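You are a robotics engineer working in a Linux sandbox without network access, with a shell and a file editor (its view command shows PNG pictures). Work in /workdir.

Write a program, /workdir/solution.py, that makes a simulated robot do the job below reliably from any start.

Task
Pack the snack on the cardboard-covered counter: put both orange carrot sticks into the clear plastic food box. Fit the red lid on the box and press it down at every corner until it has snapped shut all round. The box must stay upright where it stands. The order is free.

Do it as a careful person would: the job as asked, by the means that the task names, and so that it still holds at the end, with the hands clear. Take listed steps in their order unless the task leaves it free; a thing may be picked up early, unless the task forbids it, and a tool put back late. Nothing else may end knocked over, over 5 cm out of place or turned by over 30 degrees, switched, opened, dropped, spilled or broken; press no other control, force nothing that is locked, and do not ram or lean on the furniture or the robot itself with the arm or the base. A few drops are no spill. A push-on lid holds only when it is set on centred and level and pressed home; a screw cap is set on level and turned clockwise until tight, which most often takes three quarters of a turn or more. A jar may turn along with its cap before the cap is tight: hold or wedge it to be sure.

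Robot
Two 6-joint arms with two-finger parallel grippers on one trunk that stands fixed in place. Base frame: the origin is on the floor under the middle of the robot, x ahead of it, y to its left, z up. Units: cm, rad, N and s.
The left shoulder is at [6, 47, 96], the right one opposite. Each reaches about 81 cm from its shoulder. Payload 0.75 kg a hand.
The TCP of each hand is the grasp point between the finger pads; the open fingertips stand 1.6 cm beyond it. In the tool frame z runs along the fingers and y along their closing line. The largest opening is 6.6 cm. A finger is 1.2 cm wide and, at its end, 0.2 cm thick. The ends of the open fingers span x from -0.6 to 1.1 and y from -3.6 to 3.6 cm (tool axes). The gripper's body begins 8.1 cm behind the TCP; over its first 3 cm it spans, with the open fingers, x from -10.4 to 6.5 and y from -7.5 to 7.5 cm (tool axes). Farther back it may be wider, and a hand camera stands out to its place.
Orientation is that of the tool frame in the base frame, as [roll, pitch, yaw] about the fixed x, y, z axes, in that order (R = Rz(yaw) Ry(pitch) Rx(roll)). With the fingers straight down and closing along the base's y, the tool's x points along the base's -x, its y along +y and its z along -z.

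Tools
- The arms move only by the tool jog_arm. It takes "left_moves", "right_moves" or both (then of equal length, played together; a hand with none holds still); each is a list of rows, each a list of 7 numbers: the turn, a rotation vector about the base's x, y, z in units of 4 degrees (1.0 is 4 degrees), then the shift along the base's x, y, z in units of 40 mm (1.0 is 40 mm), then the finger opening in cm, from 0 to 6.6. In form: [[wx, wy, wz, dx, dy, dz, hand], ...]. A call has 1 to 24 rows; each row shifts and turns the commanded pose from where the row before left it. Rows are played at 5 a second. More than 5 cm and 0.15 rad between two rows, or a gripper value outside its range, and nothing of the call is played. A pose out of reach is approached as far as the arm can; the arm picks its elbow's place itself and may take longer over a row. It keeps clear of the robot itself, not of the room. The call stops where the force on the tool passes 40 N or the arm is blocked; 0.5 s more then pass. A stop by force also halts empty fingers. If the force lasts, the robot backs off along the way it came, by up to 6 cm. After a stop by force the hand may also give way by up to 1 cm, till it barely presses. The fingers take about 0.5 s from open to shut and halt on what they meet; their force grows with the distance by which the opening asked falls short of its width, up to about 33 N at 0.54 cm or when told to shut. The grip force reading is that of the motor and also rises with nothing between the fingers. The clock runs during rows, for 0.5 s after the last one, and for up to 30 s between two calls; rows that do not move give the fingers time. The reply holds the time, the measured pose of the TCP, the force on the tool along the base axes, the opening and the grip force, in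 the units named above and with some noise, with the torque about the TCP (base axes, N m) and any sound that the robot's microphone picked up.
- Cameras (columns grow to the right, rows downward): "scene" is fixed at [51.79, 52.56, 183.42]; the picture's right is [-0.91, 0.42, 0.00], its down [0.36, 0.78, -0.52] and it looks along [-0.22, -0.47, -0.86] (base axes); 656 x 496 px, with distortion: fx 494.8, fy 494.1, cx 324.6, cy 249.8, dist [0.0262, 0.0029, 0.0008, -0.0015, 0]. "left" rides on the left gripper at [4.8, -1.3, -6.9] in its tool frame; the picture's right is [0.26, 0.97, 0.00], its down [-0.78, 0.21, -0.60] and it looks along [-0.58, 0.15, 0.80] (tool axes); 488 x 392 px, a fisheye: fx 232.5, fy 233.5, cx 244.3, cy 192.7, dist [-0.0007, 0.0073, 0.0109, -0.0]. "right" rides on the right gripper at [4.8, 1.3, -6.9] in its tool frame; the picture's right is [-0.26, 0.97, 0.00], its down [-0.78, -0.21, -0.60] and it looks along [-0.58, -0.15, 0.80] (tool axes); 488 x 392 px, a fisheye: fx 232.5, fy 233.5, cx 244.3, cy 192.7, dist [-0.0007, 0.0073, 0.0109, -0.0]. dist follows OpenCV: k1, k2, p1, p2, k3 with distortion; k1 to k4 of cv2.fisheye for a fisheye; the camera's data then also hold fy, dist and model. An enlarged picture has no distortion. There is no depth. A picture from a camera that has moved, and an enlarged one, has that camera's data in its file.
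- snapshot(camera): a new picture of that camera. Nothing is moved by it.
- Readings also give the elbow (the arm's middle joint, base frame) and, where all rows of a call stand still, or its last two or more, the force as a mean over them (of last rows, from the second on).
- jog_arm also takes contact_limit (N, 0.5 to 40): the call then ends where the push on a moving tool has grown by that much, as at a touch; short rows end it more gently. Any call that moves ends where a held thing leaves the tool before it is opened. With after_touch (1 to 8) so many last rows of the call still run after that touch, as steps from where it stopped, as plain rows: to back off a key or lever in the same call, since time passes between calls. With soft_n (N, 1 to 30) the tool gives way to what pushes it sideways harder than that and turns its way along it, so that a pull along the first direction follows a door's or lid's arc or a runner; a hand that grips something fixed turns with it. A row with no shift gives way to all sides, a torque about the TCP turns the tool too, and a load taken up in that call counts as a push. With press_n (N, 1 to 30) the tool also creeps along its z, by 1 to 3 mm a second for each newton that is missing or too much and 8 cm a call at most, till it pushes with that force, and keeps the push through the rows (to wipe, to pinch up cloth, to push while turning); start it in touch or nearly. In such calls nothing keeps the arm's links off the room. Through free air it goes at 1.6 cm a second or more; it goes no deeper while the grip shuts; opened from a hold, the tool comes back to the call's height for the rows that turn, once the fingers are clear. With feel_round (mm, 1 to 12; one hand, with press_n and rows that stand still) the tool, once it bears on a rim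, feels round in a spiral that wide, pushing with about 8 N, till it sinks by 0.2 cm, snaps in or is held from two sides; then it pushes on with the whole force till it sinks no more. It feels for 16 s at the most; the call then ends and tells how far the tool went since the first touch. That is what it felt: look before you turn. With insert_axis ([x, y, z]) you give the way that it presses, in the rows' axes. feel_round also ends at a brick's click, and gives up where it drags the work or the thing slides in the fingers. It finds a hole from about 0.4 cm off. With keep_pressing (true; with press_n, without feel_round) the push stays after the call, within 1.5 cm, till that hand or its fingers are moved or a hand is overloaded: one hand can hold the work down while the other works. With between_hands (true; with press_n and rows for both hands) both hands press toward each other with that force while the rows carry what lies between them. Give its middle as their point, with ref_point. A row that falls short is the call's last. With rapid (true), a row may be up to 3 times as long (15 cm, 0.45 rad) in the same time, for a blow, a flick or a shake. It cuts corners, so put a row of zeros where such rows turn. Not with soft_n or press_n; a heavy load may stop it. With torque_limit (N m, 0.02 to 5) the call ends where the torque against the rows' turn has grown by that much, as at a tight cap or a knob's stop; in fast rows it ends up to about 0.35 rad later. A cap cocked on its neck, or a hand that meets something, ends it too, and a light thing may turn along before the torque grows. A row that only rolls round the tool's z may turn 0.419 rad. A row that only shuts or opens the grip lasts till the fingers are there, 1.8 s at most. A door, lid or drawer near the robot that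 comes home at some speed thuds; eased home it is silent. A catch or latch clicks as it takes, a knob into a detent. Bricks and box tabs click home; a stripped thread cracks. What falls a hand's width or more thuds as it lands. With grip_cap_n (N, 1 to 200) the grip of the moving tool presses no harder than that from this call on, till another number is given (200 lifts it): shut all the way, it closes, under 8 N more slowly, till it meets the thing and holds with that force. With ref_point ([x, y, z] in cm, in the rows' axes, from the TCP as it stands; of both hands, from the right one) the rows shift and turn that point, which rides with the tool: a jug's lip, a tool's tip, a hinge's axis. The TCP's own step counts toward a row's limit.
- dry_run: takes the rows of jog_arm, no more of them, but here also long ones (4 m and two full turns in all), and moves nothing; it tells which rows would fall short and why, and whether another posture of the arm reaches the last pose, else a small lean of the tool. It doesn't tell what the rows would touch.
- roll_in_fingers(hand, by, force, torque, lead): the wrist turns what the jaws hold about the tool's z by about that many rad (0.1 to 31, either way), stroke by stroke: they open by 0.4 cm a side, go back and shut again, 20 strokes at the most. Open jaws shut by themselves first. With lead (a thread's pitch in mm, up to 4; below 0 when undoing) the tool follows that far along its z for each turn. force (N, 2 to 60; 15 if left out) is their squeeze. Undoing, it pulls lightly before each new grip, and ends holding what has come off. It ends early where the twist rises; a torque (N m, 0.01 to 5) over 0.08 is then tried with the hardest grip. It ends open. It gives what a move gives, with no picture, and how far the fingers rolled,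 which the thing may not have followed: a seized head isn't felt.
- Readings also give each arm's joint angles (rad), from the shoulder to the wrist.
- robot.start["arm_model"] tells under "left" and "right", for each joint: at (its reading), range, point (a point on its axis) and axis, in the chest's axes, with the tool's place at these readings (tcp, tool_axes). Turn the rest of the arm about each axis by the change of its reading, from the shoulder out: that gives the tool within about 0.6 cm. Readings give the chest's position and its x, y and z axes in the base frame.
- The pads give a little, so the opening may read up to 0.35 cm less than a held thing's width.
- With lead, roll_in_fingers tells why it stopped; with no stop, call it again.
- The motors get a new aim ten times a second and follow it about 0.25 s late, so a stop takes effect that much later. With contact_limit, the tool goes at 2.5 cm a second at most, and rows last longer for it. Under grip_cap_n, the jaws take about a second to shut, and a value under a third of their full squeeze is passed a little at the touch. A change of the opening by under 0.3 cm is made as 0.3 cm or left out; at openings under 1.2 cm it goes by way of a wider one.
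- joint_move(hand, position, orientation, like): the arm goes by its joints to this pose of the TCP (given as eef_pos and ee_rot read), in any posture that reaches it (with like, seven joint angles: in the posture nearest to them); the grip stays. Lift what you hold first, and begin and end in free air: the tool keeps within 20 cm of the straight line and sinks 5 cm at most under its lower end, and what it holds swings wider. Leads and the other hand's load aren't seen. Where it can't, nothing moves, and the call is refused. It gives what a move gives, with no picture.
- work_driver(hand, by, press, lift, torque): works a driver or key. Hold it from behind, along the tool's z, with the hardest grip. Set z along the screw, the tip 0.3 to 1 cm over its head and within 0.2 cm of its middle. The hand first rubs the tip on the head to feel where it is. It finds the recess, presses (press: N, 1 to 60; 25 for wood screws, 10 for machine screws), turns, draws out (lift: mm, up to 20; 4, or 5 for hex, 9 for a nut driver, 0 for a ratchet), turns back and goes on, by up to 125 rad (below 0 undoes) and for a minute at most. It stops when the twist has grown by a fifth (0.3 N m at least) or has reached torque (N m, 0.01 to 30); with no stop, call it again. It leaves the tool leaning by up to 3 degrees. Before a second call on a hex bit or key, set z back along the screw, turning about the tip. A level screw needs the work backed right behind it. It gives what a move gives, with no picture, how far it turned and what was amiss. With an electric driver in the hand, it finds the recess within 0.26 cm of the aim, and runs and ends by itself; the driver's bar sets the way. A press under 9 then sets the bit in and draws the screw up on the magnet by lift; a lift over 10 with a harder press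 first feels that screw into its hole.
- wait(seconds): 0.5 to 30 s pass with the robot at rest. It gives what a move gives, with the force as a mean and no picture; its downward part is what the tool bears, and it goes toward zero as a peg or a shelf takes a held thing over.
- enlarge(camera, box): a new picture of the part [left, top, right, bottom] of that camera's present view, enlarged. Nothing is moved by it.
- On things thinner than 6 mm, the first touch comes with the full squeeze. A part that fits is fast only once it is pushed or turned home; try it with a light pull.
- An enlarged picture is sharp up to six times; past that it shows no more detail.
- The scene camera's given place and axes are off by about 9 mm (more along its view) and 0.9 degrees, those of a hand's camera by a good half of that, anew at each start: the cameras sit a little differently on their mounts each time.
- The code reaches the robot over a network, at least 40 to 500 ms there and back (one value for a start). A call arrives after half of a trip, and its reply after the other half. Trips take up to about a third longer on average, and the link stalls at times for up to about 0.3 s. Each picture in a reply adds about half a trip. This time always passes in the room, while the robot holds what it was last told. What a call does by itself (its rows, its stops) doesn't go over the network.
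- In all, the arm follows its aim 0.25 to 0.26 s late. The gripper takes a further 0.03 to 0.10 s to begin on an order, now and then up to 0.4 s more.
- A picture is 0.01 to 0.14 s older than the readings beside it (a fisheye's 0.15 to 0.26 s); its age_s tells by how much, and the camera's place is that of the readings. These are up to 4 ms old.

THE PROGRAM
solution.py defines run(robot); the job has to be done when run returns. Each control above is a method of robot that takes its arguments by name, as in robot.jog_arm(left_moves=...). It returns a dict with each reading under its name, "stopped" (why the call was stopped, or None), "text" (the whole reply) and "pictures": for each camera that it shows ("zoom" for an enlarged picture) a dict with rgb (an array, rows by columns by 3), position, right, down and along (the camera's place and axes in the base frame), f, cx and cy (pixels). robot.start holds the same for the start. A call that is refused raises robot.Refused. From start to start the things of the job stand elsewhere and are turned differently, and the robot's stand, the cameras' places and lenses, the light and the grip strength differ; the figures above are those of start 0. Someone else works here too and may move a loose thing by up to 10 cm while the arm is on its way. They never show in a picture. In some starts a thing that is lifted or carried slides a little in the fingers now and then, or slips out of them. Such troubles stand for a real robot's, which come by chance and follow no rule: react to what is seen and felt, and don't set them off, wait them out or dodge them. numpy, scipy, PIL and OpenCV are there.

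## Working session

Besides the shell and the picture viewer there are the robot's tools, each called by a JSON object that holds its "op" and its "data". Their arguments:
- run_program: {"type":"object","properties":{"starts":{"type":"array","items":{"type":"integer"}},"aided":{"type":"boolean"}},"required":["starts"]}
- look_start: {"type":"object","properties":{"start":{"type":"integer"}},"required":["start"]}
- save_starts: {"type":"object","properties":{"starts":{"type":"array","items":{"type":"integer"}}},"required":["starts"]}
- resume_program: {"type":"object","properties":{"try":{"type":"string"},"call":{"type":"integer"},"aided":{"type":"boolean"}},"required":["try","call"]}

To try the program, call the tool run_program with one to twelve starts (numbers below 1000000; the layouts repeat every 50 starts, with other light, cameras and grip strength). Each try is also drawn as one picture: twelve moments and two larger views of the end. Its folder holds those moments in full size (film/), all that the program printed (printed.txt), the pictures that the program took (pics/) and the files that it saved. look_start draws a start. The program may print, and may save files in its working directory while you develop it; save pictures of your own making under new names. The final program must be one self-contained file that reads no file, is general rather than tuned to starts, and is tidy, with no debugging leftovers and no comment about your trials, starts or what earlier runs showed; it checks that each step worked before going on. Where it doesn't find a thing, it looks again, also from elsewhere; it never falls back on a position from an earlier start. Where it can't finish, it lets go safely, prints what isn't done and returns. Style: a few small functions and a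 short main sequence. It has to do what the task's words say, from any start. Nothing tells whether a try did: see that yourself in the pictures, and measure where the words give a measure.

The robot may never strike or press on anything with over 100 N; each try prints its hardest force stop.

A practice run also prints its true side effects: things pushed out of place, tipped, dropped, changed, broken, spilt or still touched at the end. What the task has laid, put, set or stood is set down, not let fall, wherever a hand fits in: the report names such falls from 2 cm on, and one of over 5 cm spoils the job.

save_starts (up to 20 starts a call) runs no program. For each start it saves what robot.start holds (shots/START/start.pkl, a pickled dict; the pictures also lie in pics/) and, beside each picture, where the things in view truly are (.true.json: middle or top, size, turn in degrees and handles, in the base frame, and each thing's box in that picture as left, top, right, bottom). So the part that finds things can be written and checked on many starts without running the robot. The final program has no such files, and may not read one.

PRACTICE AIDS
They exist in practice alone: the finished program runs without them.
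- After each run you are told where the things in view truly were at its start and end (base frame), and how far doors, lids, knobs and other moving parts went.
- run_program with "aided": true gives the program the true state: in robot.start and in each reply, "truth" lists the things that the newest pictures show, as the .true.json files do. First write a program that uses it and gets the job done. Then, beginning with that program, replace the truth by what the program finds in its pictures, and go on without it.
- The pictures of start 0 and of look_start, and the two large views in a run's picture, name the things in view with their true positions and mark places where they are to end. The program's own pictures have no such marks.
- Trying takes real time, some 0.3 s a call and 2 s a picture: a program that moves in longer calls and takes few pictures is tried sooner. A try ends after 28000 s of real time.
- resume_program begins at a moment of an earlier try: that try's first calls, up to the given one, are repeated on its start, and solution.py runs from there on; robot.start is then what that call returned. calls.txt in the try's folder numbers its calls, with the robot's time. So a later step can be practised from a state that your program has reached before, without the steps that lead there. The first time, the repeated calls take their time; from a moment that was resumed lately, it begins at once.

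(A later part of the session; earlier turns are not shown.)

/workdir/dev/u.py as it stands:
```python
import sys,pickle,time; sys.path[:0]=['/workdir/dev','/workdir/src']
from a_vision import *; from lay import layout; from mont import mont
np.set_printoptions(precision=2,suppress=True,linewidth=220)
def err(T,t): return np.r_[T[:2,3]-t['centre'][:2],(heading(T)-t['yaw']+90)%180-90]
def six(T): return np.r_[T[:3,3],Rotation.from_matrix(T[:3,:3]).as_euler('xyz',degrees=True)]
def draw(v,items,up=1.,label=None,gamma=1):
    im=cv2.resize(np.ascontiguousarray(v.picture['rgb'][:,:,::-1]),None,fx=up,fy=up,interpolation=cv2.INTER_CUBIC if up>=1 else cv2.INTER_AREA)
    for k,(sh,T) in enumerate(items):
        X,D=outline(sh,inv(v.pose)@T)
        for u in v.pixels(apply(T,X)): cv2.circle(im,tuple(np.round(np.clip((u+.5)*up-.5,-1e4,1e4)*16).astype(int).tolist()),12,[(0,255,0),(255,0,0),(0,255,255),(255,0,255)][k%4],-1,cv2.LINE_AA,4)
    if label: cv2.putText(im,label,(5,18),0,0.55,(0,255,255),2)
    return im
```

```bash
cd /workdir && cat src/c_task.py
```

```text
# ---------------------------------------------------------------- plans

FLOOR = -5.95  # inside bottom of the box, from its rim


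def room_around(box, points):
    """How far points keep from the box."""
    p = apply(inv(box), points)
    return np.maximum(outside(p, *BOX.size), p[:, 2])


def room_within(p):
    """How far points in the box's frame that reach into it keep from its walls."""
    wall = outside(p, 7.55, 3.95, 2) - 0.09 * np.minimum(p[:, 2], 0)
    return np.maximum(-wall, p[:, 2] + 0.5 * np.maximum(wall - 1.5, 0))


def plan_stick(arm, stick, box, goal, floor, fixed_hold=None):
    """The tool in the stick's frame, and the stick in the frame of a box at goal, as near to floor as can be."""
    def poses(x, ends):
        along, roll, pitch, u, v, height, *angles = x
        hold = (shift(along, 0, 0.028 * abs(roll) + 0.009 * abs(pitch) - 1.1) @ turn('XYZ', (roll, pitch, ends[0]))
                @ DOWN @ shift(-0.5, 0, -TIP))
        laid = shift(u, v, floor + 0.55 + height) @ turn('ZYX', np.add(angles, [ends[1], 0, 0])) @ shift(z=0.55)
        return hold if fixed_hold is None else fixed_hold, laid

    def misfit(x, ends):
        hold, laid = poses(x, ends)
        pick, place = stick @ hold, goal @ laid @ hold
        body = apply(pick, BODY)
        taking = np.r_[57.6 - arm.stretch(pick), 4 - abs(x[0]), 2.8 - abs(x[2]) / 10, room_around(box, apply(pick, HAND)) - 1,
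                       body[:, 2] - COUNTER - np.clip(body[:, 0] - stick[0, 3] + 6, 2, 6)]
        laying = np.r_[57.9 - arm.stretch(place), 59.6 - arm.stretch(raised(place, 6 - x[5])), 3.5 - x[5],
                       room_within(apply(laid @ hold, HAND)) - 0.7, room_within(apply(laid, STICK[::5])) - 0.6,
                       apply(laid, np.vstack([apply(hold, HAND), STICK[::5]]))[:, 2] - floor + 0.1]
        return np.r_[x / scales, 10 * np.minimum(np.r_[taking * (fixed_hold is None), laying], 0)]

    scales, plans = np.array([4, 5, 30, 2, 2, 0.4, 15, 25, 25]), []
    for ends in product((0, 180) if fixed_hold is None else [0], (0, 180)):
        result = least_squares(misfit, 0.1 * scales, method='lm', x_scale=scales, max_nfev=600, args=[ends])
        hold, laid = poses(result.x, ends)
        joints, misses = zip(arm.posture(stick @ hold), arm.posture(goal @ laid @ hold))
        if max(misses) < 0.6 and result.fun[len(scales):].min() > -8:
            plans.append((result.cost + 10 * sum(misses) + 0.2 * sum(q[5] ** 2 for q in joints), hold, laid))
            print('  stick plan %.1f' % plans[-1][0], result.x, result.fun[9:].min() / 10)
    if not plans:
        raise Trouble(f'the {arm.side} arm finds no way to lay the carrot stick in the box')
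    return min(plans, key=lambda plan: plan[0])[1:]


def lid_hold(swing, along, flip):
    """The tool in the lid's frame, pinching its -y side between the rim's top and the skirt's lower edge."""
    return (shift(along, -3.7, 0) @ turn('x', 53) @ DOWN @ shift(0, -0.95, 0.55 - 0.5 * abs(np.sin(np.radians(swing))))
            @ turn('YZ', (swing, flip)) @ shift(-0.5, 0, -TIP))


def hooking(arm, box):
    """The lid's way onto the box, in the box's frame: tilted, it is hooked over one end, then over the far side."""
    end = np.sign(apply(inv(box), arm.shoulder)[0])
    stages = [(0.6, 0.8, 4.6, 10, 5), (0.6, 0.8, 3, 10, 5), (-0.1, 0.8, 3, 10, 5), (-0.5, 0.8, 1.9, 10, 0),
              (-0.45, -0.3, 1.78, 9.5, 0)]
    return [shift(end * x, y, z) @ turn('xy', (-tilt, end * dip)) for x, y, z, tilt, dip in stages]


def passable(arm, tools, box):
    """Whether the tool can go straight from pose to pose, with its body clear of box and counter."""
    body = np.vstack([apply(T, BODY) for T in tools])
    return (max(map(arm.stretch, tools)) < 58.2 and room_around(box, body).min() > 2
            and body[:, 2].min() > COUNTER - 1 and arm.follows(tools))


def plan_lid(arm, lid, goal, box):
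    """The plainest way to move the lid to goal: both poses, turned end for end as needed, and the hold."""
    ways = product((0, 10, -10, 20, -20, 28, -28), (0, 2, -2, 3.5, -3.5), (180, 0), (0, 180), (0, 180))
    ways = sorted(ways, key=lambda way: abs(way[0]) / 5 + abs(way[1]) + (way[2] == 0))
    for straight, (swing, along, flip, *ends) in product((True, False), ways):
        hold, start, end = lid_hold(swing, along, flip), lid @ turn('z', ends[0]), goal @ turn('z', ends[1])
        over = end @ hooking(arm, end)[0] @ hold
        tools = [start @ hold @ shift(z=-5), start @ hold, raised(start @ hold, 9), raised(over, 3), over, end @ hold]
        if all(passable(arm, part, box) for part in ([tools] if straight else [tools[:2], tools[3:]])):
            print('  lid plan', swing, along, flip, ends, straight)
            return start, end, hold
    raise Trouble(f'the {arm.side} arm finds no way to hold the lid')


# ---------------------------------------------------------------- steps

def sticks_in(view, box):
    """The orange area in the box, counted in carrot sticks."""
    orange, cells = view.plan('orange', raised(box, FLOOR + 0.6)[:3, 3], (9, 9))
    return np.sum((orange > 0.5) & (outside(apply(inv(box), cells), *BOX.size) < 0)) * CELL ** 2 / 14


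def take_stick(arm, stick, hold):
    """Grip a carrot stick with the fingertips on the counter, which tells its height best."""
    arm.approach(CARROT, stick, raised(hold, 1), (7, 1.8, 0))
    arm.press(2)
    arm.take(CARROT, hold, 1.12)


def lay_stick(arm, stick, box, floor):
    """Pick up a carrot stick and lay it in the box, at the height of floor."""
    hold, laid = plan_stick(arm, stick, box, box, floor)
    take_stick(arm, stick, hold)
    aim = pose(box[:3, 3], (box @ laid @ hold)[:3, :3])
    arm.face(min((aim @ shift(-2, aside) for aside in (10, -10)), key=arm.distance), 24)
    box = arm.locate(BOX, box)
    held, quality = fit(arm.look(), CARROT, arm.pose @ inv(hold), 2, (1.5, 0.2, 0.3, 3, 6, 3))
    print('  held', six(hold @ inv(arm.pose) @ held), '%.2f' % quality, arm.opening, tshort('carrot stick'))
    if quality < 0.35:
        raise Trouble('the carrot stick is not seen in the fingers')
    hold, laid = plan_stick(arm, stick, box, box, floor, inv(held) @ arm.pose)
    arm.travel(box @ raised(laid @ hold, 9))
    arm.close_in(BOX, box, [raised(laid @ hold, height) for height in (9, 0)], (0.5, 0.5, 0.5, 0.5, 0.5, 0.7))
    print('  laid', arm.opening, arm.resting, tshort('carrot stick'), tshort('food box'))
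    arm.check_grip(CARROT)
    arm.let_go(2.1)
    print('  opened', tshort('carrot stick'), tshort('food box'))
    arm.go(raised(arm.pose, 8), stride=1.5)


def pass_stick(arm, stick, box):
    """Set a carrot stick down beside the box, where the other arm reaches it; its new pose."""
    x, y, _ = arm.shoulder - box[:3, 3]
    spot = shift(*box[:2, 3], stick[2, 3] + 4.85) @ turn('z', np.degrees(np.arctan2(y, x)) + 90) @ shift(y=-13.5)
    hold, laid = plan_stick(arm, stick, box, spot, FLOOR)
    take_stick(arm, stick, hold)
    arm.source = spot @ laid @ hold
    arm.put_back()
    return level(spot @ laid)


def take_lid(arm, lid, hold, width=1.93):
    arm.approach(LID, lid, hold, (7, 2.5, 1, 0))
    arm.take(LID, hold, width)


def stand_lid(arm, lid, spot, box):
    """Take a lid that lies on its back by an end flap and stand it on its side behind spot; its middle."""
    for aside, end, side in product((0, 4, 8), (1, -1), (1, -1)):
        hold = shift(8.35 * end, -0.4 * side, -1.9) @ turn('XZ', (42 * side, -90 * side)) @ shift(-0.5, 0, -TIP)
        middle = np.array([spot[0, 3] + 9, spot[1, 3] + aside * np.sign(spot[1, 3] - box[1, 3]), COUNTER + 5])
        standing = pose(middle) @ turn('ZX', (90 * side, 85 * side))
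        ways = [[T @ hold @ shift(z=-6), T @ hold, raised(T @ hold, 8)] for T in (lid, standing)]
        if room_around(box, apply(standing, CAP)).min() > 3 and all(passable(arm, way, box) for way in ways):
            print('  flip plan', aside, end, side)
            take_lid(arm, lid, hold, 0.3)
            arm.source = standing @ hold
            arm.put_back()
            return middle
    raise Trouble(f'the {arm.side} arm finds no way to turn the lid over')


def turn_lid_over(arm, lid, spot, box):
    """Stand the lid on its side, and tip it onto its flaps with the shut fingers."""
    behind = arm.leaning(stand_lid(arm, lid, spot, box) + [4, 0, 2.5 + TIP], 0)
    arm.go(raised(arm.pose, 5))
    arm.travel(raised(behind, 7), 0)
    arm.go(behind, shift(x=-6) @ behind, stride=0.7)


def see_lid(view, guess, reach):
    lid, quality = fit(view, LID, guess, reach, reach * np.array([1, 1, 1, 3, 3, 3]))
    print('  see', six(lid), '%.2f' % quality, true_on(), SPY.n)
    if quality < 0.5:
        raise Trouble('the lid is not seen above the box')
    return lid


def hook_lid(arm, zoom, box, held):
    """Steer the held lid onto the box by the other hand's pictures; its pose in the box's frame."""
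    way = hooking(arm, box)
    arm.travel(box @ raised(way[0], 1.4) @ inv(held))
    arm.check_grip(LID)
    view = zoom()
    lid = see_lid(view, inv(box) @ arm.pose @ held, 2.5)
    seen, quality = fit(view, BOX, np.eye(4), 0.6, (0.3, 0.3, 0.02, 0.1, 0.1, 1))
    print('  box', six(seen), '%.2f' % quality)
    if quality < 0.3 or apart(seen, np.eye(4)) > 0.3:
        raise Trouble('the box is no longer where it was')
    for goal, within in zip(way, (0.4, 0.22, np.inf, np.inf, np.inf)):
        print('  goal', six(goal))
        for _ in range(6):
            before = arm.pose @ held
            arm.settle(before @ inv(lid) @ goal @ inv(held), 0.08, 0.7, corrections=3 if within < 1 else 1)
            lid = see_lid(zoom(), lid @ inv(before) @ arm.pose @ held, 0.8)
            if norm(difference(lid, goal) * [1, 1, 0.4, 4, 4, 6]) < within:
                break
        if norm(difference(lid, goal) * [0.5, 0.5, 1, 8, 15, 10]) > 0.9:
            raise Trouble('the lid has caught on the box')
    return lid


def press(arm, lid, x, y, force, rub=None):
    """Press down on a point of the lid with the shut fingertips; the lid's pose."""
    tip = shift(-1, 0, -TIP)
    above = arm.tipped(arm.leaning(apply(lid, np.array([x, y, 4.5])), 15), tip) @ tip
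    arm.travel(above, 0)
    lid = arm.close_in(LID, lid, [raised(inv(lid) @ above, height) for height in (0, -3.9)])
    arm.press(force, rub)
    print('  pressed', x, y, six(inv(lid) @ arm.pose @ shift(1, 0, TIP)), SPY.last[arm.side + '_force'], tshort('lid'), tshort('food box'))
    arm.go(raised(arm.pose, 5), stride=1.5)
    return lid


def level_lid(arm, zoom, box):
    """Rub the lid toward where it still rests on the rim, until it has dropped in all round; its pose."""
    lid = see_lid(zoom(), shift(z=SEATED + 0.3), 1.2)
    for length in (0.7, 0.9, 1.1):
        if 2.3 < slope(lid) < 11:
            rub = length * lid[:3, :2] @ lid[2, :2] / norm(lid[2, :2])
            press(arm, box @ lid, 0, 0, 1.5, box[:2, :3] @ rub)
            lid = see_lid(zoom(), shift(*rub / 2) @ lid, 1.2)
            print('! rubbed', six(lid), true_on(), tshort('food box'))
    if slope(lid) > 2.3 or lid[2, 3] > SEATED + 0.7:
        raise Trouble('the lid does not sit level on the box')
    return box @ level(lid)


class Job:
    """The steps of the job, and what is known so far."""

    def __init__(self, robot):
        self.robot, self.arms = robot, [Arm(robot, 'left'), Arm(robot, 'right')]
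        self.box = self.witness = None  # the box, and the arm that last measured it
        self.lid = self.lid_spot = None  # the lid once it is on the box, and where it lay before
        self.stick = None  # the carrot stick whose turn it is
        self.packed = 0

    def call(self, T, *goals):
        """The arm that best reaches T, and the goals too if it can; the other one makes way."""
        arm, other = sorted(self.arms, key=lambda arm: max([arm.distance(T) + 4, *map(arm.distance, goals)]))
        other.park()
        return arm

    def overviews(self):
        """Pictures of the work area: from the fixed camera, then from both hands."""
        for arm in self.arms:
            arm.park()
        yield View(self.robot.snapshot(camera='scene')['pictures']['scene'])
        for y in (12, -12, 35, -35):
            arm = self.call(shift(y=y))
            arm.face(arm.leaning(np.array([42, y, COUNTER]), 0), 36, OPEN)
            yield arm.look()

    def guesses(self, shape):
        known = self.box if shape is BOX else self.stick if shape is CARROT else None
        if known is not None:
            yield known
        for view in self.overviews():
            yield from [level(T) for T, merit in sightings(view, shape, (42, 4), (22, 46)) if merit > 0.1][:4]

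    def find(self, shape, wanted=lambda T: True):
        """Look for a thing and measure it from close by; the arm that did, and the thing's pose."""
        for guess in filter(wanted, self.guesses(shape)):
            try:
                goal = guess if shape is BOX else self.lid_spot if self.on_box(guess) else self.box
                arm = self.call(guess, guess if goal is None else goal)
                print('find', shape.name, six(guess), arm.side, SPY.n, SPY.t)
                if shape is not BOX and arm is not self.witness and not self.on_box(guess):
                    self.box, self.witness = arm.examine(BOX, self.box), arm
                T = arm.examine(shape, guess, wanted)
                print('  found', six(T), tshort(shape.name), 'skew', six(pose(rotation=arm.skew))[3:])
                return arm, T
            except Trouble as trouble:
                print('!', trouble)
        raise Trouble(f'no {shape.name} is found')

    def on_box(self, T):
        return outside(apply(inv(self.box), T[:3, 3]), *BOX.size) < 0

    def pack_stick(self):
        """Put one carrot stick into the box; True once both are seen in it."""
        self.witness, self.box = self.find(BOX)
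        seen = sticks_in(self.witness.look(), self.box)
        print('! sticks seen %.2f' % seen, self.packed, SPY.t)
        if seen > (0.7 if self.packed >= 2 else 1.7):  # one may lie on the other
            return True
        try:
            arm, self.stick = self.find(CARROT, lambda T: not self.on_box(T))
        except Trouble:
            if seen > 1.15:
                return True
            raise
        if arm.distance(self.box) > 66.5:
            self.stick = pass_stick(arm, self.stick, self.box)
        else:
            lay_stick(arm, self.stick, self.box, FLOOR + (1.1 if seen > 0.3 else 0.2))
            self.stick, self.packed = None, self.packed + 1
        return False

    def seat_lid(self):
        """Set the lid on the box; a lid that lies on it askew is first taken off again."""
        arm, lid = self.find(LID)
        if lid[2, 2] < 0:
            turn_lid_over(arm, lid, lid if self.lid_spot is None else self.lid_spot, self.box)
            raise Trouble('the lid lay on its back')
        if self.on_box(lid) and self.lid_spot is not None:
            lid, spot, hold = plan_lid(arm, lid, self.lid_spot, self.box)
            take_lid(arm, lid, hold)
            arm.source = spot @ hold
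            raise Trouble('the lid did not sit right')
        self.lid_spot = level(lid)
        lid, box, hold = plan_lid(arm, lid, self.box, self.box)
        zoom = self.arms[arm is self.arms[0]].watch(box)
        take_lid(arm, lid, hold)
        hook_lid(arm, zoom, box, inv(hold))
        arm.release(4.3)
        self.lid = level_lid(arm, zoom, box)

    def snapped(self):
        return any(arm.snapped for arm in self.arms)

    def shut_lid(self):
        """Press the lid until it snaps, then at every corner."""
        arm = self.call(self.lid)
        lid = arm.examine(LID, self.lid)
        for force in (12, 20):
            if not self.snapped():
                lid = press(arm, lid, 0, 0, force)
        for x, y in ((1, 1), (-1, -1), (1, -1), (-1, 1)):
            lid = press(arm, lid, 5.2 * x, 1.8 * y, 8)
        if not self.snapped():
            raise Trouble('the lid does not snap')

    def close_box(self):
        if self.lid is None:
            self.seat_lid()
        self.shut_lid()
        return True

    def clear(self):
        """Set down what is held and take the hands away."""
        self.witness = None
        for arm in self.arms * 2:
            try:
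                if arm.source is not None and arm.opening > 0.1:
                    arm.put_back()
                elif arm.lifted(arm.pose)[2, 3] > arm.pose[2, 3] + 1:
                    arm.go(arm.pose @ shift(z=-4), stride=1.5)
                arm.hull, arm.source = HAND, None
                arm.park()
            except (Trouble, self.robot.Refused) as trouble:
                print('!', trouble)

    def persist(self, step, tries=8):
        """Repeat a step until it tells that it is done."""
        for _ in range(tries):
            try:
                if step():
                    return True
            except (Trouble, self.robot.Refused) as trouble:
                print('!', trouble, SPY.n, SPY.t)
                self.clear()
        return False


def run(robot):
    job = Job(robot)
    if not job.persist(job.pack_stick):
        print('! Not done: the carrot sticks are not both in the box, and the lid is not on.')
    elif not job.persist(job.close_box):
        print('! Not done: the carrot sticks are in the box, but the lid is not shut.')
    job.clear()
    print('! end', SPY.n, SPY.t)
```

```bash
cd /workdir && cat src/z_spy.py; ls runs | tail -15; ls dev | head -120
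```

```text
# ---- development harness
import pickle, sys, re, traceback, time
np.set_printoptions(precision=2, suppress=True, linewidth=220)
LOG = []
def six(T): return np.r_[T[:3, 3], Rotation.from_matrix(T[:3, :3]).as_euler('xyz', degrees=True)]
class Spy:
    def __init__(s, robot): s.robot = robot; s.start = robot.start; s.Refused = robot.Refused; s.last = robot.start; s.n = 0; s.t = 0; s.seen = {}; LOG.append(('call', 'start', {}, robot.start)); global SPY; SPY = s
    def __getattr__(s, name):
        def call(**k):
            r = getattr(s.robot, name)(**k); s.n += 1; s.last = r; s.t = r.get('t', s.t); LOG.append(('call', name, k, r))
            extra = [l for l in r['text'].split('\n') if l and not re.match(r'(t:|left|right|chest|stops so|picture|truth)', l)]
            if extra and name not in ('snapshot', 'enlarge'): print('   >>', s.n, r['t'], extra)
            return r
        return call
def truth(name):
    return [x for x in SPY.last.get('truth', []) if x['name'] == name]
def tpose(t, shape): return shift(*t['centre'][:2], t['centre'][2] + t['size'][2] / 2) @ turn('z', t['yaw'])
def tshort(name): return [(*t['centre'], t['yaw'], t['tilt']) for t in truth({'box': 'food box'}.get(name, name))]
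def true_on():
    b, l = truth('food box'), truth('lid')
    if not b or not l: return ''
    p = apply(inv(shift(*b[0]['centre'][:2], RIM) @ turn('z', b[0]['yaw'])), np.add(l[0]['centre'], [0, 0, .9]))
    return 'true %s %g tilt %g' % (p, (l[0]['yaw'] - b[0]['yaw'] + 90) % 180 - 90, l[0]['tilt'])
_fit = fit
def fit(view, shape, guess, reach, doubt=(3, 3, 3, 10, 10, 10)):
    T, q = _fit(view, shape, guess, reach, doubt)
    LOG.append(('fit', shape.colour, dict(pictures=[view.picture], poses=[view.pose.copy()], guess=guess, reach=reach, doubt=doubt, n=SPY.n, truth=SPY.last.get('truth')), (T, q)))
    return T, q
_run = run
def run(robot):
    out = sys.stdout; sys.stdout = open('out.txt', 'w')
    try: _run(Spy(robot))
    except Exception: traceback.print_exc(file=sys.stdout); print('CRASH', file=out)
    finally:
        pickle.dump(LOG, open('log.pkl', 'wb')); sys.stdout.close(); sys.stdout = out
        print(''.join(l for l in open('out.txt') if l.startswith('!')), end='')
MODE = 'all'
if MODE != 'all':
    def _pack(self): self.witness, self.box = self.find(BOX); return True
    def _shut(self):
        arm = self.call(self.lid); lid = arm.examine(LID, self.lid)
        for force in (12, 20):
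            if not self.snapped(): lid = press(arm, lid, 0, 0, force)
        print('! snapped', self.snapped(), true_on())
        if not self.snapped(): raise Trouble('the lid does not snap')
    Job.pack_stick = _pack; Job.shut_lid = _shut
if MODE == 'bad':
    _hooking = hooking
    def hooking(arm, box):
        way = _hooking(arm, box)
        return way[:3] + [raised(T, 0.25) @ turn('z', 1) for T in way[3:]]
037_start121
038_start102
039_start102
040_start102
041_start102
042_start104
042_start106
042_start108
042_start110
042_start112
042_start114
042_start116
042_start119
042_start122
042_start124
B.pkl
a_old.py
a_vision_old.py
b_arm_old.py
boxes.pkl
calib.py
calls.py
e1.py
e2.py
e3.py
e4.py
e5.py
e6.py
e7.py
e8.py
e9.py
exp_base.py
exp_c2.py
exp_corner.py
exp_drag.py
exp_flip.py
exp_high.py
exp_nudge.py
exp_press.py
fake.py
fc.py
ff.py
fits.py
fz.py
grips.pkl
h.sh
lay.py
lib0.py
lib1.py
lidcalls.py
mont.py
o.sh
reach.py
res.py
show.py
sub.py
t1.py
t10.py
t11.py
t12.py
t13.py
t14.py
t15.py
t16.py
t17.py
t18.py
t19.py
t2.py
t20.py
t21.py
t22.py
t23.py
t24.py
t25.py
t26.py
t27.py
t28.py
t29.py
t3.py
t30.py
t31.py
t32.py
t33.py
t34.py
t35.py
t36.py
t37.py
t38.py
t39.py
t4.py
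t40.py
t41.py
t42.py
t43.py
t44.py
t45.py
t5.py
t50.py
t51.py
t52.py
t53.py
t54.py
t55.py
t56.py
t57.py
t58.py
t59.py
t6.py
t60.py
t61.py
t62.py
t63.py
t64.py
t65.py
t66.py
t67.py
t68.py
t69.py
t7.py
t70.py
t71.py
t72.py
t8.py
t9.py
u.py
v1.py
vis0.py
zz.py
```

```bash
cd /workdir && cat runs/042_start106/out.txt | head -70; cat dev/calls.py; cat dev/sub.py; cat dev/fake.py
```

```text
find box [ 42.41   6.76  98.37   0.     0.   105.63] left 3 4.2
    sight box [ 40.96   6.75  97.8   -1.37   0.38 103.77] m 0.97
  found [ 40.59   6.77  97.71   0.     0.   103.77] [(41.2, 7.4, 94.5, 105.0, 0)] skew [ 0.04  1.42 -0.  ]
! sticks seen 0.00 0 22.2
find carrot stick [33.19 38.8  93.28  0.    0.   64.83] left 10 25.8
    sight carrot stick [26.74 29.08 93.54 -3.96 -4.06 83.8 ] m 0.59
    sight carrot stick [31.76 39.05 91.88 -1.96 -0.38 64.56] m 0.46
    sight carrot stick [29.47 35.67 93.75  1.06 -0.05 56.4 ] m 0.19
    sight carrot stick [31.35 38.25 92.66 -0.48 -0.93 64.96] m 0.64
    sight carrot stick [26.66 28.24 92.27 -0.27 -0.15 84.38] m 0.64
    sight carrot stick [21.92 30.22 92.76 -0.07  0.25 88.35] m 0.24
    sight carrot stick [29.04 33.93 92.08 -0.27  0.48 57.08] m 0.21
    sight carrot stick [26.74 29.02 93.5   3.52 -3.51 84.16] m 0.74
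    sight carrot stick [31.69 38.99 92.3  -0.07  0.23 64.56] m 0.53
    sight carrot stick [29.35 35.98 93.58  1.1  -0.28 56.61] m 0.18
    sight carrot stick [33.19 42.13 92.37 -0.02  0.2  63.82] m 0.15
  found [26.74 29.02 93.5   0.    0.   84.16] [(27.0, 29.1, 92.0, 86.0, 0), (31.9, 39.5, 92.0, 66.0, 0)] skew [ 0.04  1.42 -0.  ]
  stick plan 2.4 [0. 0. 0. 0. 0. 0. 0. 0. 0.] 0.0
  stick plan 1.0 [0. 0. 0. 0. 0. 0. 0. 0. 0.] 0.0
  stick plan 0.2 [0. 0. 0. 0. 0. 0. 0. 0. 0.] 0.0
  stick plan 1.6 [0. 0. 0. 0. 0. 0. 0. 0. 0.] 0.0
  close carrot stick [26.94 29.29 93.74  0.26  0.04 84.57] 0.68 [(27.0, 29.1, 92.0, 86.0, 0), (31.9, 39.5, 92.0, 66.0, 0)]
  close carrot stick [26.93 29.46 93.67  0.28 -0.08 84.58] 0.63 [(27.0, 29.1, 92.0, 86.0, 0), (31.9, 39.5, 92.0, 66.0, 0)]
  gripped 0.0 94.46 [(27.0, 29.1, 92.0, 86.0, 0), (31.9, 39.5, 92.0, 66.0, 0)]
! the carrot stick is not held properly 33 62.2
find box [ 40.59   6.77  97.71   0.     0.   103.77] left 36 70.7
    sight box [ 40.58   6.68  97.65   0.55   0.14 103.7 ] m 0.96
  found [ 40.71   6.75  97.68   0.     0.   103.7 ] [(41.2, 7.4, 94.5, 105.0, 0)] skew [0.31 0.92 0.  ]
! sticks seen 0.00 0 82.5
find carrot stick [26.74 29.02 93.5   0.    0.   84.16] left 41 82.5
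    sight carrot stick [31.6  38.5  92.63  0.31  0.39 64.58] m 0.66
    sight carrot stick [26.85 28.3  92.03 -0.38  0.06 84.55] m 0.59
    sight carrot stick [22.26 30.44 93.7  -0.04  0.11 88.39] m 0.27
    sight carrot stick [29.18 34.26 93.18  0.09  0.21 59.59] m 0.23
    sight carrot stick [27.01 29.7  94.45  4.31 -3.57 83.63] m 0.73
    sight carrot stick [31.8  39.15 92.49  1.1   1.21 63.47] m 0.53
    sight carrot stick [29.49 35.94 93.68  1.13 -0.35 57.55] m 0.19
    sight carrot stick [33.27 42.17 92.78  0.38  0.3  61.31] m 0.15
    sight carrot stick [31.83 38.84 92.29  1.08  2.6  64.15] m 0.70
    sight carrot stick [26.67 28.82 93.93  1.39 -0.38 84.  ] m 0.61
    sight carrot stick [22.36 31.02 93.29 -0.12  0.01 88.56] m 0.25
    sight carrot stick [29.11 33.78 93.1   0.21  1.06 61.42] m 0.19
  found [31.83 38.84 92.29  0.    0.   64.15] [(27.0, 29.1, 92.0, 86.0, 0), (31.9, 39.5, 92.0, 66.0, 0)] skew [0.31 0.92 0.  ]
  stick plan 1.8 [0. 0. 0. 0. 0. 0. 0. 0. 0.] 0.0
  stick plan 0.4 [ 0.  0. -0.  0.  0.  0.  0.  0.  0.] 0.0
  stick plan 0.6 [0. 0. 0. 0. 0. 0. 0. 0. 0.] 0.0
  stick plan 2.0 [0. 0. 0. 0. 0. 0. 0. 0. 0.] 0.0
  close carrot stick [31.86 39.08 92.54 -0.27 -0.03 65.28] 0.60 [(27.0, 29.1, 92.0, 86.0, 0), (31.9, 39.5, 92.0, 66.0, 0)]
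  close carrot stick [31.79 39.16 92.59 -0.29 -0.03 64.8 ] 0.70 [(27.0, 29.1, 92.0, 86.0, 0), (31.9, 39.5, 92.0, 66.0, 0)]
  gripped 1.08 93.42 [(27.0, 29.1, 92.0, 86.0, 0), (32.1, 39.4, 92.1, 67.0, 0)]
    sight box [ 40.76   6.5   97.43   0.32   1.67 103.15] m 0.76
    sight box [44.03 10.12 96.02 -3.07  2.69  3.  ] m 0.23
  held [ 0.17  0.1  -0.12  0.51  2.54  1.1 ] 0.92 1.08 [(27.0, 29.1, 92.0, 86.0, 0), (29.4, 7.5, 111.3, -74.0, 1)]
  stick plan 1.8 [0. 0. 0. 0. 0. 0. 0. 0. 0.] 0.0
  stick plan 0.5 [0. 0. 0. 0. 0. 0. 0. 0. 0.] 0.0
  close box [ 41.03   7.13  97.62  -0.01  -0.14 103.61] 0.61 [(41.2, 7.4, 94.5, 105.0, 0)]
  laid 1.08 True [(27.0, 29.1, 92.0, 86.0, 0), (40.7, 7.5, 92.4, -76.0, 1)] [(41.2, 7.4, 94.5, 105.0, 0)]
  opened [(27.0, 29.1, 92.0, 86.0, 0), (40.7, 7.4, 92.4, -76.0, 0)] [(41.2, 7.4, 94.5, 105.0, 0)]
find box [ 40.71   6.75  97.68   0.     0.   103.7 ] left 81 153.7
    sight box [ 40.66   7.22  97.56  -0.86  -1.3  103.48] m 0.91
  found [ 40.5    6.79  97.61   0.     0.   103.48] [(41.2, 7.4, 94.5, 105.0, 0)] skew [0.55 1.53 0.01]
! sticks seen 1.01 1 164.8
find carrot stick [28.02 28.79 92.99  0.    0.   87.64] left 89 168.4
    sight carrot stick [26.54 29.01 94.38  1.83 -0.51 84.1 ] m 0.66
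    sight carrot stick [22.96 30.18 91.77  0.14 -0.03 88.69] m 0.29
    sight carrot stick [26.08 23.53 93.13  0.33 -0.63 84.24] m 0.14
  found [26.54 29.01 94.38  0.    0.   84.1 ] [(27.0, 29.1, 92.0, 86.0, 0), (40.7, 7.4, 92.4, -76.0, 0)] skew [0.55 1.53 0.01]
  stick plan 2.4 [0. 0. 0. 0. 0. 0. 0. 0. 0.] 0.0
  stick plan 1.0 [0. 0. 0. 0. 0. 0. 0. 0. 0.] 0.0
  stick plan 0.2 [0. 0. 0. 0. 0. 0. 0. 0. 0.] 0.0
from fits import *
L=[e for e in load(sys.argv[1]) if e[0]=='call']; a,b=int(sys.argv[2]),int(sys.argv[3]); sides=sys.argv[4:] or ['left']
for i in range(a,min(b+1,len(L))):
    _,name,k,r=L[i]
    if 'left_eef_pos' not in r: print(i,name); continue
    n=len(k.get('left_moves',k.get('right_moves',[])))
    print(i,name[:3],n,r['t'],*[f"{s[0]} {np.array(r[s+'_eef_pos'])} {np.array(r[s+'_joint angles'])[[0,1,3,4,5,6]]} F{np.array(r[s+'_force']).round()} o{r[s+'_opening']}" for s in sides],[' '.join(map(str,(t['name'][:1],*t['centre'],int(t['yaw']),t['tilt']))) for t in r.get('truth',[]) if t['name'] in ('food box','lid')] if len(sys.argv)<6 else '',r['stopped'] or '')
def sub(p,*pairs):
    p='/workdir/src/'+p; s=open(p).read()
    for a,b in pairs:
        assert a in s,a
        s=s.replace(a,b)
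    open(p,'w').write(s)
"""kinematic stand-in, only to catch coding errors"""
import pickle,sys,json,numpy as np,os,time
sys.path.insert(0,'/workdir')
import solution as S
class Fake:
    class Refused(Exception): pass
    def __init__(s,n):
        s.start=pickle.load(open(f'/workdir/shots/{n}/start.pkl','rb')); s.start['truth']=s.T=json.load(open(f'/workdir/shots/{n}/pics/000_scene.true.json'))['things']; s.r=dict(s.start); s.r['t']=0
        if hasattr(S,'Spy'): S.Spy(s)
        s.A={k:S.Arm(s,k) for k in('left','right')}; s.shut=0
        for A in s.A.values(): A.limits[[2,4],0]=.03,-1.8
    def jog_arm(s,**k):
        s.r=dict(s.r); s.r['text']='heard: snap' if 'press_n' in k else ''; s.r['t']+=.5
        for side,A in s.A.items():
            for row in k.get(side+'_moves',[]):
                v=np.r_[np.array(row[3:6])*4,np.radians(row[:3])*4]; assert np.linalg.norm(v[:3])<5 and np.linalg.norm(v[3:])<.15; s.r['t']+=.2
                A.reading=S.moved(A.reading,v); A.joints,m=A.solve(A.reading,A.joints,0)
                if m>1: print('! miss',m,A.joints)
                s.shut+=row[6]==2.1 and s.r[side+'_opening']<2
                s.r[side+'_eef_pos']=A.reading[:3,3]; s.r[side+'_ee_rot']=S.Rotation.from_matrix(A.reading[:3,:3]).as_euler('xyz'); s.r[side+'_joint angles']=np.insert(A.joints,2,0); s.r[side+'_opening']=max(row[6],1.1 if s.shut<2 else 1.9)
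        return s.r
    def snapshot(s,**k): return dict(pictures=s.start['pictures'],text='')
    def enlarge(s,**k): return dict(pictures=dict(zoom=s.start['pictures']['scene']),text='')
    def wait(s,**k): return s.r
if __name__=='__main__':
    os.chdir('/tmp'); F=Fake(int(sys.argv[1]))
    def sight(v,sh,mid,half):
        L=[t for t in F.T if t['name']=={'box':'food box'}.get(sh.name,sh.name)]
        if sh is S.CARROT: L=L[F.shut:]
        return [(S.shift(*t['centre'][:2],t['centre'][2]+t['size'][2]/2)@S.turn('z',t['yaw']),.9) for t in L] if not(sh is S.LID and abs(mid[1]-L[0]['centre'][1])>10 and half[0]<20) else [(S.shift(*mid,98.4)@S.turn('z',[t for t in F.T if t['name']=='food box'][0]['yaw']),.9)]
    S.sightings=sight; S.sticks_in=lambda v,b:F.shut
    if hasattr(S,'_fit'): S._fit=lambda v,sh,g,r,d:(g,1.)
    else: S.fit=lambda v,sh,g,r,d=0:(g,1.)
    t=time.time(); S.run(F); o=open('out.txt').read(); print(o[o.index('Traceback'):] if 'Traceback' in o else '',time.time()-t)
```

```bash
cd /workdir/dev && python3 calls.py 042_start106 22 34 left x; sed -n 70,130p ../runs/042_start106/out.txt | grep -v sight
```

```text
  stick plan 0.2 [0. 0. 0. 0. 0. 0. 0. 0. 0.] 0.0
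  stick plan 1.6 [0. 0. 0. 0. 0. 0. 0. 0. 0.] 0.0
  close carrot stick [26.89 29.55 94.27  0.18 -0.3  84.15] 0.69 [(27.0, 29.1, 92.0, 86.0, 0), (40.7, 7.4, 92.4, -76.0, 0)]
  close carrot stick [26.96 29.72 94.2   0.21 -0.44 84.15] 0.69 [(27.0, 29.1, 92.0, 86.0, 0), (40.7, 7.4, 92.4, -76.0, 0)]
  gripped 0.0 95.08 [(27.0, 29.1, 92.0, 86.0, 0), (40.7, 7.4, 92.4, -76.0, 0)]
! the carrot stick is not held properly 108 196.2
find box [ 40.5    6.79  97.61   0.     0.   103.48] left 110 203.3
  found [ 40.66   6.76  97.64   0.     0.   103.55] [(41.2, 7.4, 94.5, 105.0, 0)] skew [0.29 1.04 0.01]
! sticks seen 1.03 1 214.7
find carrot stick [26.54 29.01 94.38  0.    0.   84.1 ] left 115 214.7
  found [26.45 28.95 94.6   0.    0.   84.28] [(27.0, 29.1, 92.0, 86.0, 0), (40.7, 7.4, 92.4, -76.0, 0)] skew [0.29 1.04 0.01]
  stick plan 2.4 [0. 0. 0. 0. 0. 0. 0. 0. 0.] 0.0
  stick plan 1.0 [0. 0. 0. 0. 0. 0. 0. 0. 0.] 0.0
  stick plan 0.2 [0. 0. 0. 0. 0. 0. 0. 0. 0.] 0.0
  stick plan 1.6 [0. 0. 0. 0. 0. 0. 0. 0. 0.] 0.0
  close carrot stick [26.99 29.52 94.46  0.19 -0.32 84.28] 0.71 [(27.0, 29.1, 92.0, 86.0, 0), (40.7, 7.4, 92.4, -76.0, 0)]
  close carrot stick [26.99 29.36 94.51  0.23 -0.35 84.14] 0.65 [(27.0, 29.1, 92.0, 86.0, 0), (40.7, 7.4, 92.4, -76.0, 0)]
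  gripped 0.0 95.42 [(27.0, 29.1, 92.0, 86.0, 0), (40.7, 7.4, 92.4, -76.0, 0)]
! the carrot stick is not held properly 133 240.7
find box [ 40.66   6.76  97.64   0.     0.   103.55] left 135 247.9
  found [ 40.61   6.81  97.58   0.     0.   103.5 ] [(41.2, 7.4, 94.5, 105.0, 0)] skew [0.54 1.19 0.01]
! sticks seen 1.03 1 259.1
find carrot stick [26.45 28.95 94.6   0.    0.   84.28] left 140 259.1
  found [26.72 28.41 92.13  0.    0.   84.5 ] [(27.0, 29.1, 92.0, 86.0, 0), (40.7, 7.4, 92.4, -76.0, 0)] skew [0.54 1.19 0.01]
  stick plan 2.4 [0. 0. 0. 0. 0. 0. 0. 0. 0.] 0.0
  stick plan 1.0 [0. 0. 0. 0. 0. 0. 0. 0. 0.] 0.0
  stick plan 0.2 [0. 0. 0. 0. 0. 0. 0. 0. 0.] 0.0
  stick plan 1.6 [0. 0. 0. 0. 0. 0. 0. 0. 0.] 0.0
  close carrot stick [26.94 28.64 92.37  0.11  0.07 84.68] 0.64 [(27.0, 29.1, 92.0, 86.0, 0), (40.7, 7.4, 92.4, -76.0, 0)]
  close carrot stick [26.95 28.73 92.44  0.13  0.12 84.83] 0.63 [(27.0, 29.1, 92.0, 86.0, 0), (40.7, 7.4, 92.4, -76.0, 0)]
  gripped 1.08 93.16 [(27.1, 29.1, 92.0, 86.0, 0), (40.7, 7.4, 92.4, -76.0, 0)]
  held [ 0.02 -0.09 -0.03 -0.38 -1.21  1.03] 0.93 1.08 [(29.3, 7.6, 111.3, 105.0, 4), (40.7, 7.4, 92.4, -76.0, 0)]
  stick plan 0.2 [0. 0. 0. 0. 0. 0. 0. 0. 0.] 0.0
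  stick plan 1.6 [0. 0. 0. 0. 0. 0. 0. 0. 0.] 0.0
  close box [ 40.96   7.09  97.59  -0.01  -0.08 103.42] 0.56 [(41.2, 7.4, 94.5, 105.0, 0)]
  laid 1.08 True [(41.1, 7.6, 93.5, 104.0, 0), (40.7, 7.4, 92.4, -76.0, 0)] [(41.2, 7.4, 94.5, 105.0, 0)]
  opened [(41.1, 7.6, 93.5, 104.0, 0), (40.7, 7.4, 92.4, -76.0, 0)] [(41.2, 7.4, 94.5, 105.0, 0)]
find box [ 40.61   6.81  97.58   0.     0.   103.5 ] left 170 307.9
  found [ 40.59   6.77  97.6    0.     0.   103.53] [(41.2, 7.4, 94.5, 105.0, 0)] skew [0.43 1.26 0.02]
! sticks seen 1.69 2 316.6
find lid [ 32.07 -17.5   95.39   0.     0.    90.55] right 177 320.2
  found [ 31.21 -17.64  94.17   0.     0.    91.8 ] [(31.0, -17.0, 93.3, -90.0, 0)] skew [ 2.65  2.22 -0.05]
  lid plan 0 0 180 [180, 180] TrueTraceback (most recent call last):
  File "/workdir/dev/calls.py", line 7, in <module>
    print(i,name[:3],n,r['t'],*[f"{s[0]} {np.array(r[s+'_eef_pos'])} {np.array(r[s+'_joint angles'])[[0,1,3,4,5,6]]} F{np.array(r[s+'_force']).round()} o{r[s+'_opening']}" for s in sides],[' '.join(map(str,(t['name'][:1],*t['centre'],int(t['yaw']),t['tilt']))) for t in r.get('truth',[]) if t['name'] in ('food box','lid')] if len(sys.argv)<6 else '',r['stopped'] or '')
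                                                   ~^^^^^^^^^^^^^^
KeyError: 'x_eef_pos'
```

```bash
cd /workdir && cat dev/fits.py; grep -h -B3 "gripped" runs/04[2]_*/out.txt runs/03[67]_*/out.txt runs/029_*/out.txt | grep -E "close carrot|gripped" | cut -c1-90 | awk '/close/{z=$6; c=$0} /gripped/{if(c!=""){print c "   ||" $2,$3}; c=""}' | cut -c20-130
```

```text
from u import *
SH={'red':LID,'pale':BOX,'orange':CARROT,'dark':FINGERS}
def load(run): return pickle.load(open(f'/workdir/runs/{run}/log.pkl','rb'))
def views(e):
    out=[]
    for p,T in zip(e[2]['pictures'],e[2]['poses']):
        v=View(p); v.pose=T.copy(); out.append(v)
    return out
if __name__=='__main__':
    L=load(sys.argv[1]); F=[e for e in L if e[0]=='fit']
    ns=[int(a) for a in sys.argv[2].split(',')] if len(sys.argv)>2 else None
    if ns is None:
        for i,e in enumerate(F): print(i,e[1],e[2]['n'],six(e[3][0]),'%.2f'%e[3][1],e[2]['reach'])
    else:
        ims=[]
        for i in ns:
            e=F[i]
            for v in views(e):
                up=float(sys.argv[3]) if len(sys.argv)>3 else 1.3
                ims.append(draw(v,[(SH[e[1]],e[3][0])],up*488/v.picture['rgb'].shape[1],f'{i} n{e[2]["n"]} q{e[3][1]:.2f}'))
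        mont(ims,int(sys.argv[4]) if len(sys.argv)>4 else 2,'/workdir/v/a.png') if False else None
        h=max(i.shape[0] for i in ims); w=max(i.shape[1] for i in ims); c=int(sys.argv[4]) if len(sys.argv)>4 else 2
        M=np.zeros((h*((len(ims)+c-1)//c),w*c,3),np.uint8)
        for k,i in enumerate(ims): M[k//c*h:k//c*h+i.shape[0],k%c*w:k%c*w+i.shape[1]]=i
        cv2.imwrite('/workdir/v/a.png',M)
k [34.59 20.39 92.43 -0.07 -0.27  2.27] 0.53 [(53.6, 32.0, 92.0, 76.0,    ||1.1 93.22
k [53.78 32.06 92.66  0.19 -0.02 77.34] 0.52 [(53.6, 32.0, 92.0, 76.0,    ||1.1 93.34
k [26.93 29.46 93.67  0.28 -0.08 84.58] 0.63 [(27.0, 29.1, 92.0, 86.0,    ||0.0 94.46
k [31.79 39.16 92.59 -0.29 -0.03 64.8 ] 0.70 [(27.0, 29.1, 92.0, 86.0,    ||1.08 93.42
k [26.96 29.72 94.2   0.21 -0.44 84.15] 0.69 [(27.0, 29.1, 92.0, 86.0,    ||0.0 95.08
k [26.99 29.36 94.51  0.23 -0.35 84.14] 0.65 [(27.0, 29.1, 92.0, 86.0,    ||0.0 95.42
k [26.95 28.73 92.44  0.13  0.12 84.83] 0.63 [(27.0, 29.1, 92.0, 86.0,    ||1.08 93.16
k [ 27.13  31.41  92.2   -0.38   0.07 128.33] 0.81 [(43.1, 30.5, 92.0,    ||1.12 93.12
k [43.14 30.57 92.45  0.03  0.11 81.27] 0.71 [(43.1, 30.5, 92.0, -96.0,   ||1.12 93.07
k [ 50.4   14.91  92.61  -0.05   0.33 148.  ] 0.97 [(50.4, 14.7, 92.0,    ||1.1 93.38
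k [32.71 19.22 92.45  0.01  0.01 43.24] 0.47 [(40.7, -2.9, 92.4, -93.0,   ||1.1 93.53
k [ 42.95  33.83  92.08   0.19   0.45 158.18] 0.74 [(28.5, 23.4, 92.0,    ||1.08 93.18
k [27.67 23.06 93.12  0.26  0.55 19.49] 0.66 [(28.5, 23.4, 92.0, 20.0,    ||1.08 93.85
k [ 45.24  25.46  92.64   0.01  -0.   108.5 ] 0.60 [(45.1, 25.3, 92.0,    ||1.07 93.19
k [ 36.38  17.38  92.52  -0.01   0.33 168.72] 0.57 [(35.7, 0.9, 92.4, 2   ||1.07 93.26
k [35.28 30.14 92.46  0.26  0.1  36.01] 0.94 [(41.3, 4.7, 92.0, -65.0,    ||1.08 93.55
k [ 41.68   5.23  92.07  -0.03   0.25 109.53] 0.73 [(41.3, 4.7, 92.0, -   ||1.08 93.02
k [37.3  17.3  92.74 -0.52 -0.2   5.04] 0.83 [(37.7, 16.8, 92.0, -178.0   ||1.08 93.29
k [33.02 35.04 92.61 -0.02  0.21 67.65] 0.64 [(38.6, 2.3, 92.4, -167.0,   ||1.12 93.45
k [54.86 32.42 92.78  0.07 -0.17 28.47] 0.46 [(54.7, 32.1, 92.0, 29.0,    ||1.08 93.41
k [35.27 24.62 92.26 -0.24  0.33 58.67] 0.80 [(35.0, 24.3, 92.0, -121.0   ||1.09 93.1
k [27.86 22.33 92.36 -0.26  0.31 85.29] 0.91 [(33.5, 7.5, 92.4, -31.0,    ||1.1 93.1
k [47.38 16.63 91.71  0.07  0.08 68.37] 0.56 [(47.3, 17.2, 92.0, -112.0   ||1.09 93.51
k [ 37.97  16.31  92.44   0.06   0.54 165.  ] 0.84 [(45.5, -1.3, 92.4,    ||1.1 93.91
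k [32.17 21.62 91.9  -0.03  0.31 81.79] 0.70 [(32.0, 21.3, 92.0, 82.0,    ||1.09 93.06
k [ 38.23  15.84  92.    -0.1    0.05 121.84] 0.72 [(37.6, -0.4, 92.4,    ||1.09 93.02
k [32.78 19.56 92.99  0.17 -0.34 43.87] 0.72 [(50.4, 14.7, 92.0, -33.0,   ||1.08 93.68
k [ 50.11  14.93  93.11  -0.05  -0.92 147.21] 0.81 [(50.4, 14.7, 92.0,    ||1.08 93.39
k [43.82 24.04 92.03  0.11  0.57 37.37] 0.56 [(44.3, 31.7, 92.0, 17.0,    ||1.09 93.48
k [43.97 31.69 92.29 -0.05 -0.09 15.14] 0.64 [(44.3, 31.7, 92.0, 17.0,    ||1.09 93.17
k [27.52 22.91 91.67  0.09  0.15 19.46] 0.85 [(28.5, 23.4, 92.0, 20.0,    ||1.08 93.06
k [ 43.    33.81  92.07  -0.02   0.61 158.34] 0.99 [(34.8, 5.3, 92.4, 2   ||1.08 93.14
k [45.32 15.62 92.51 -0.01 -0.1  34.37] 0.92 [(45.1, 15.4, 92.0, 32.0,    ||1.09 93.17
k [40.63  0.8  92.31 -0.29 -0.76 34.86] 0.87 [(40.3, 0.7, 92.0, 34.0, 0   ||1.09 93.32
k [ 44.37  25.23  92.48  -0.28   0.04 101.66] 0.97 [(47.7, -10.0, 92.4,   ||1.09 93.12
k [40.19  0.71 92.64 -0.35 -0.18 34.79] 0.87 [(47.7, -10.0, 92.4, -19.0   ||1.09 93.34
k [27.05 20.17 92.29 -0.19  0.27 80.39] 0.99 [(26.7, 19.7, 92.0, 76.0,    ||1.08 93.62
k [43.91 18.82 92.61 -0.22 -0.14 58.44] 0.74 [(42.4, 1.1, 92.4, 84.0, 0   ||1.1 93.27
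k [29.91 16.99 92.33 -0.1   0.34 87.73] 0.94 [(42.3, 24.1, 92.0, -54.0,   ||1.12 93.22
k [ 41.93  24.38  92.47   0.02  -0.05 126.28] 1.00 [(42.3, 24.1, 92.0,    ||1.11 93.23
```

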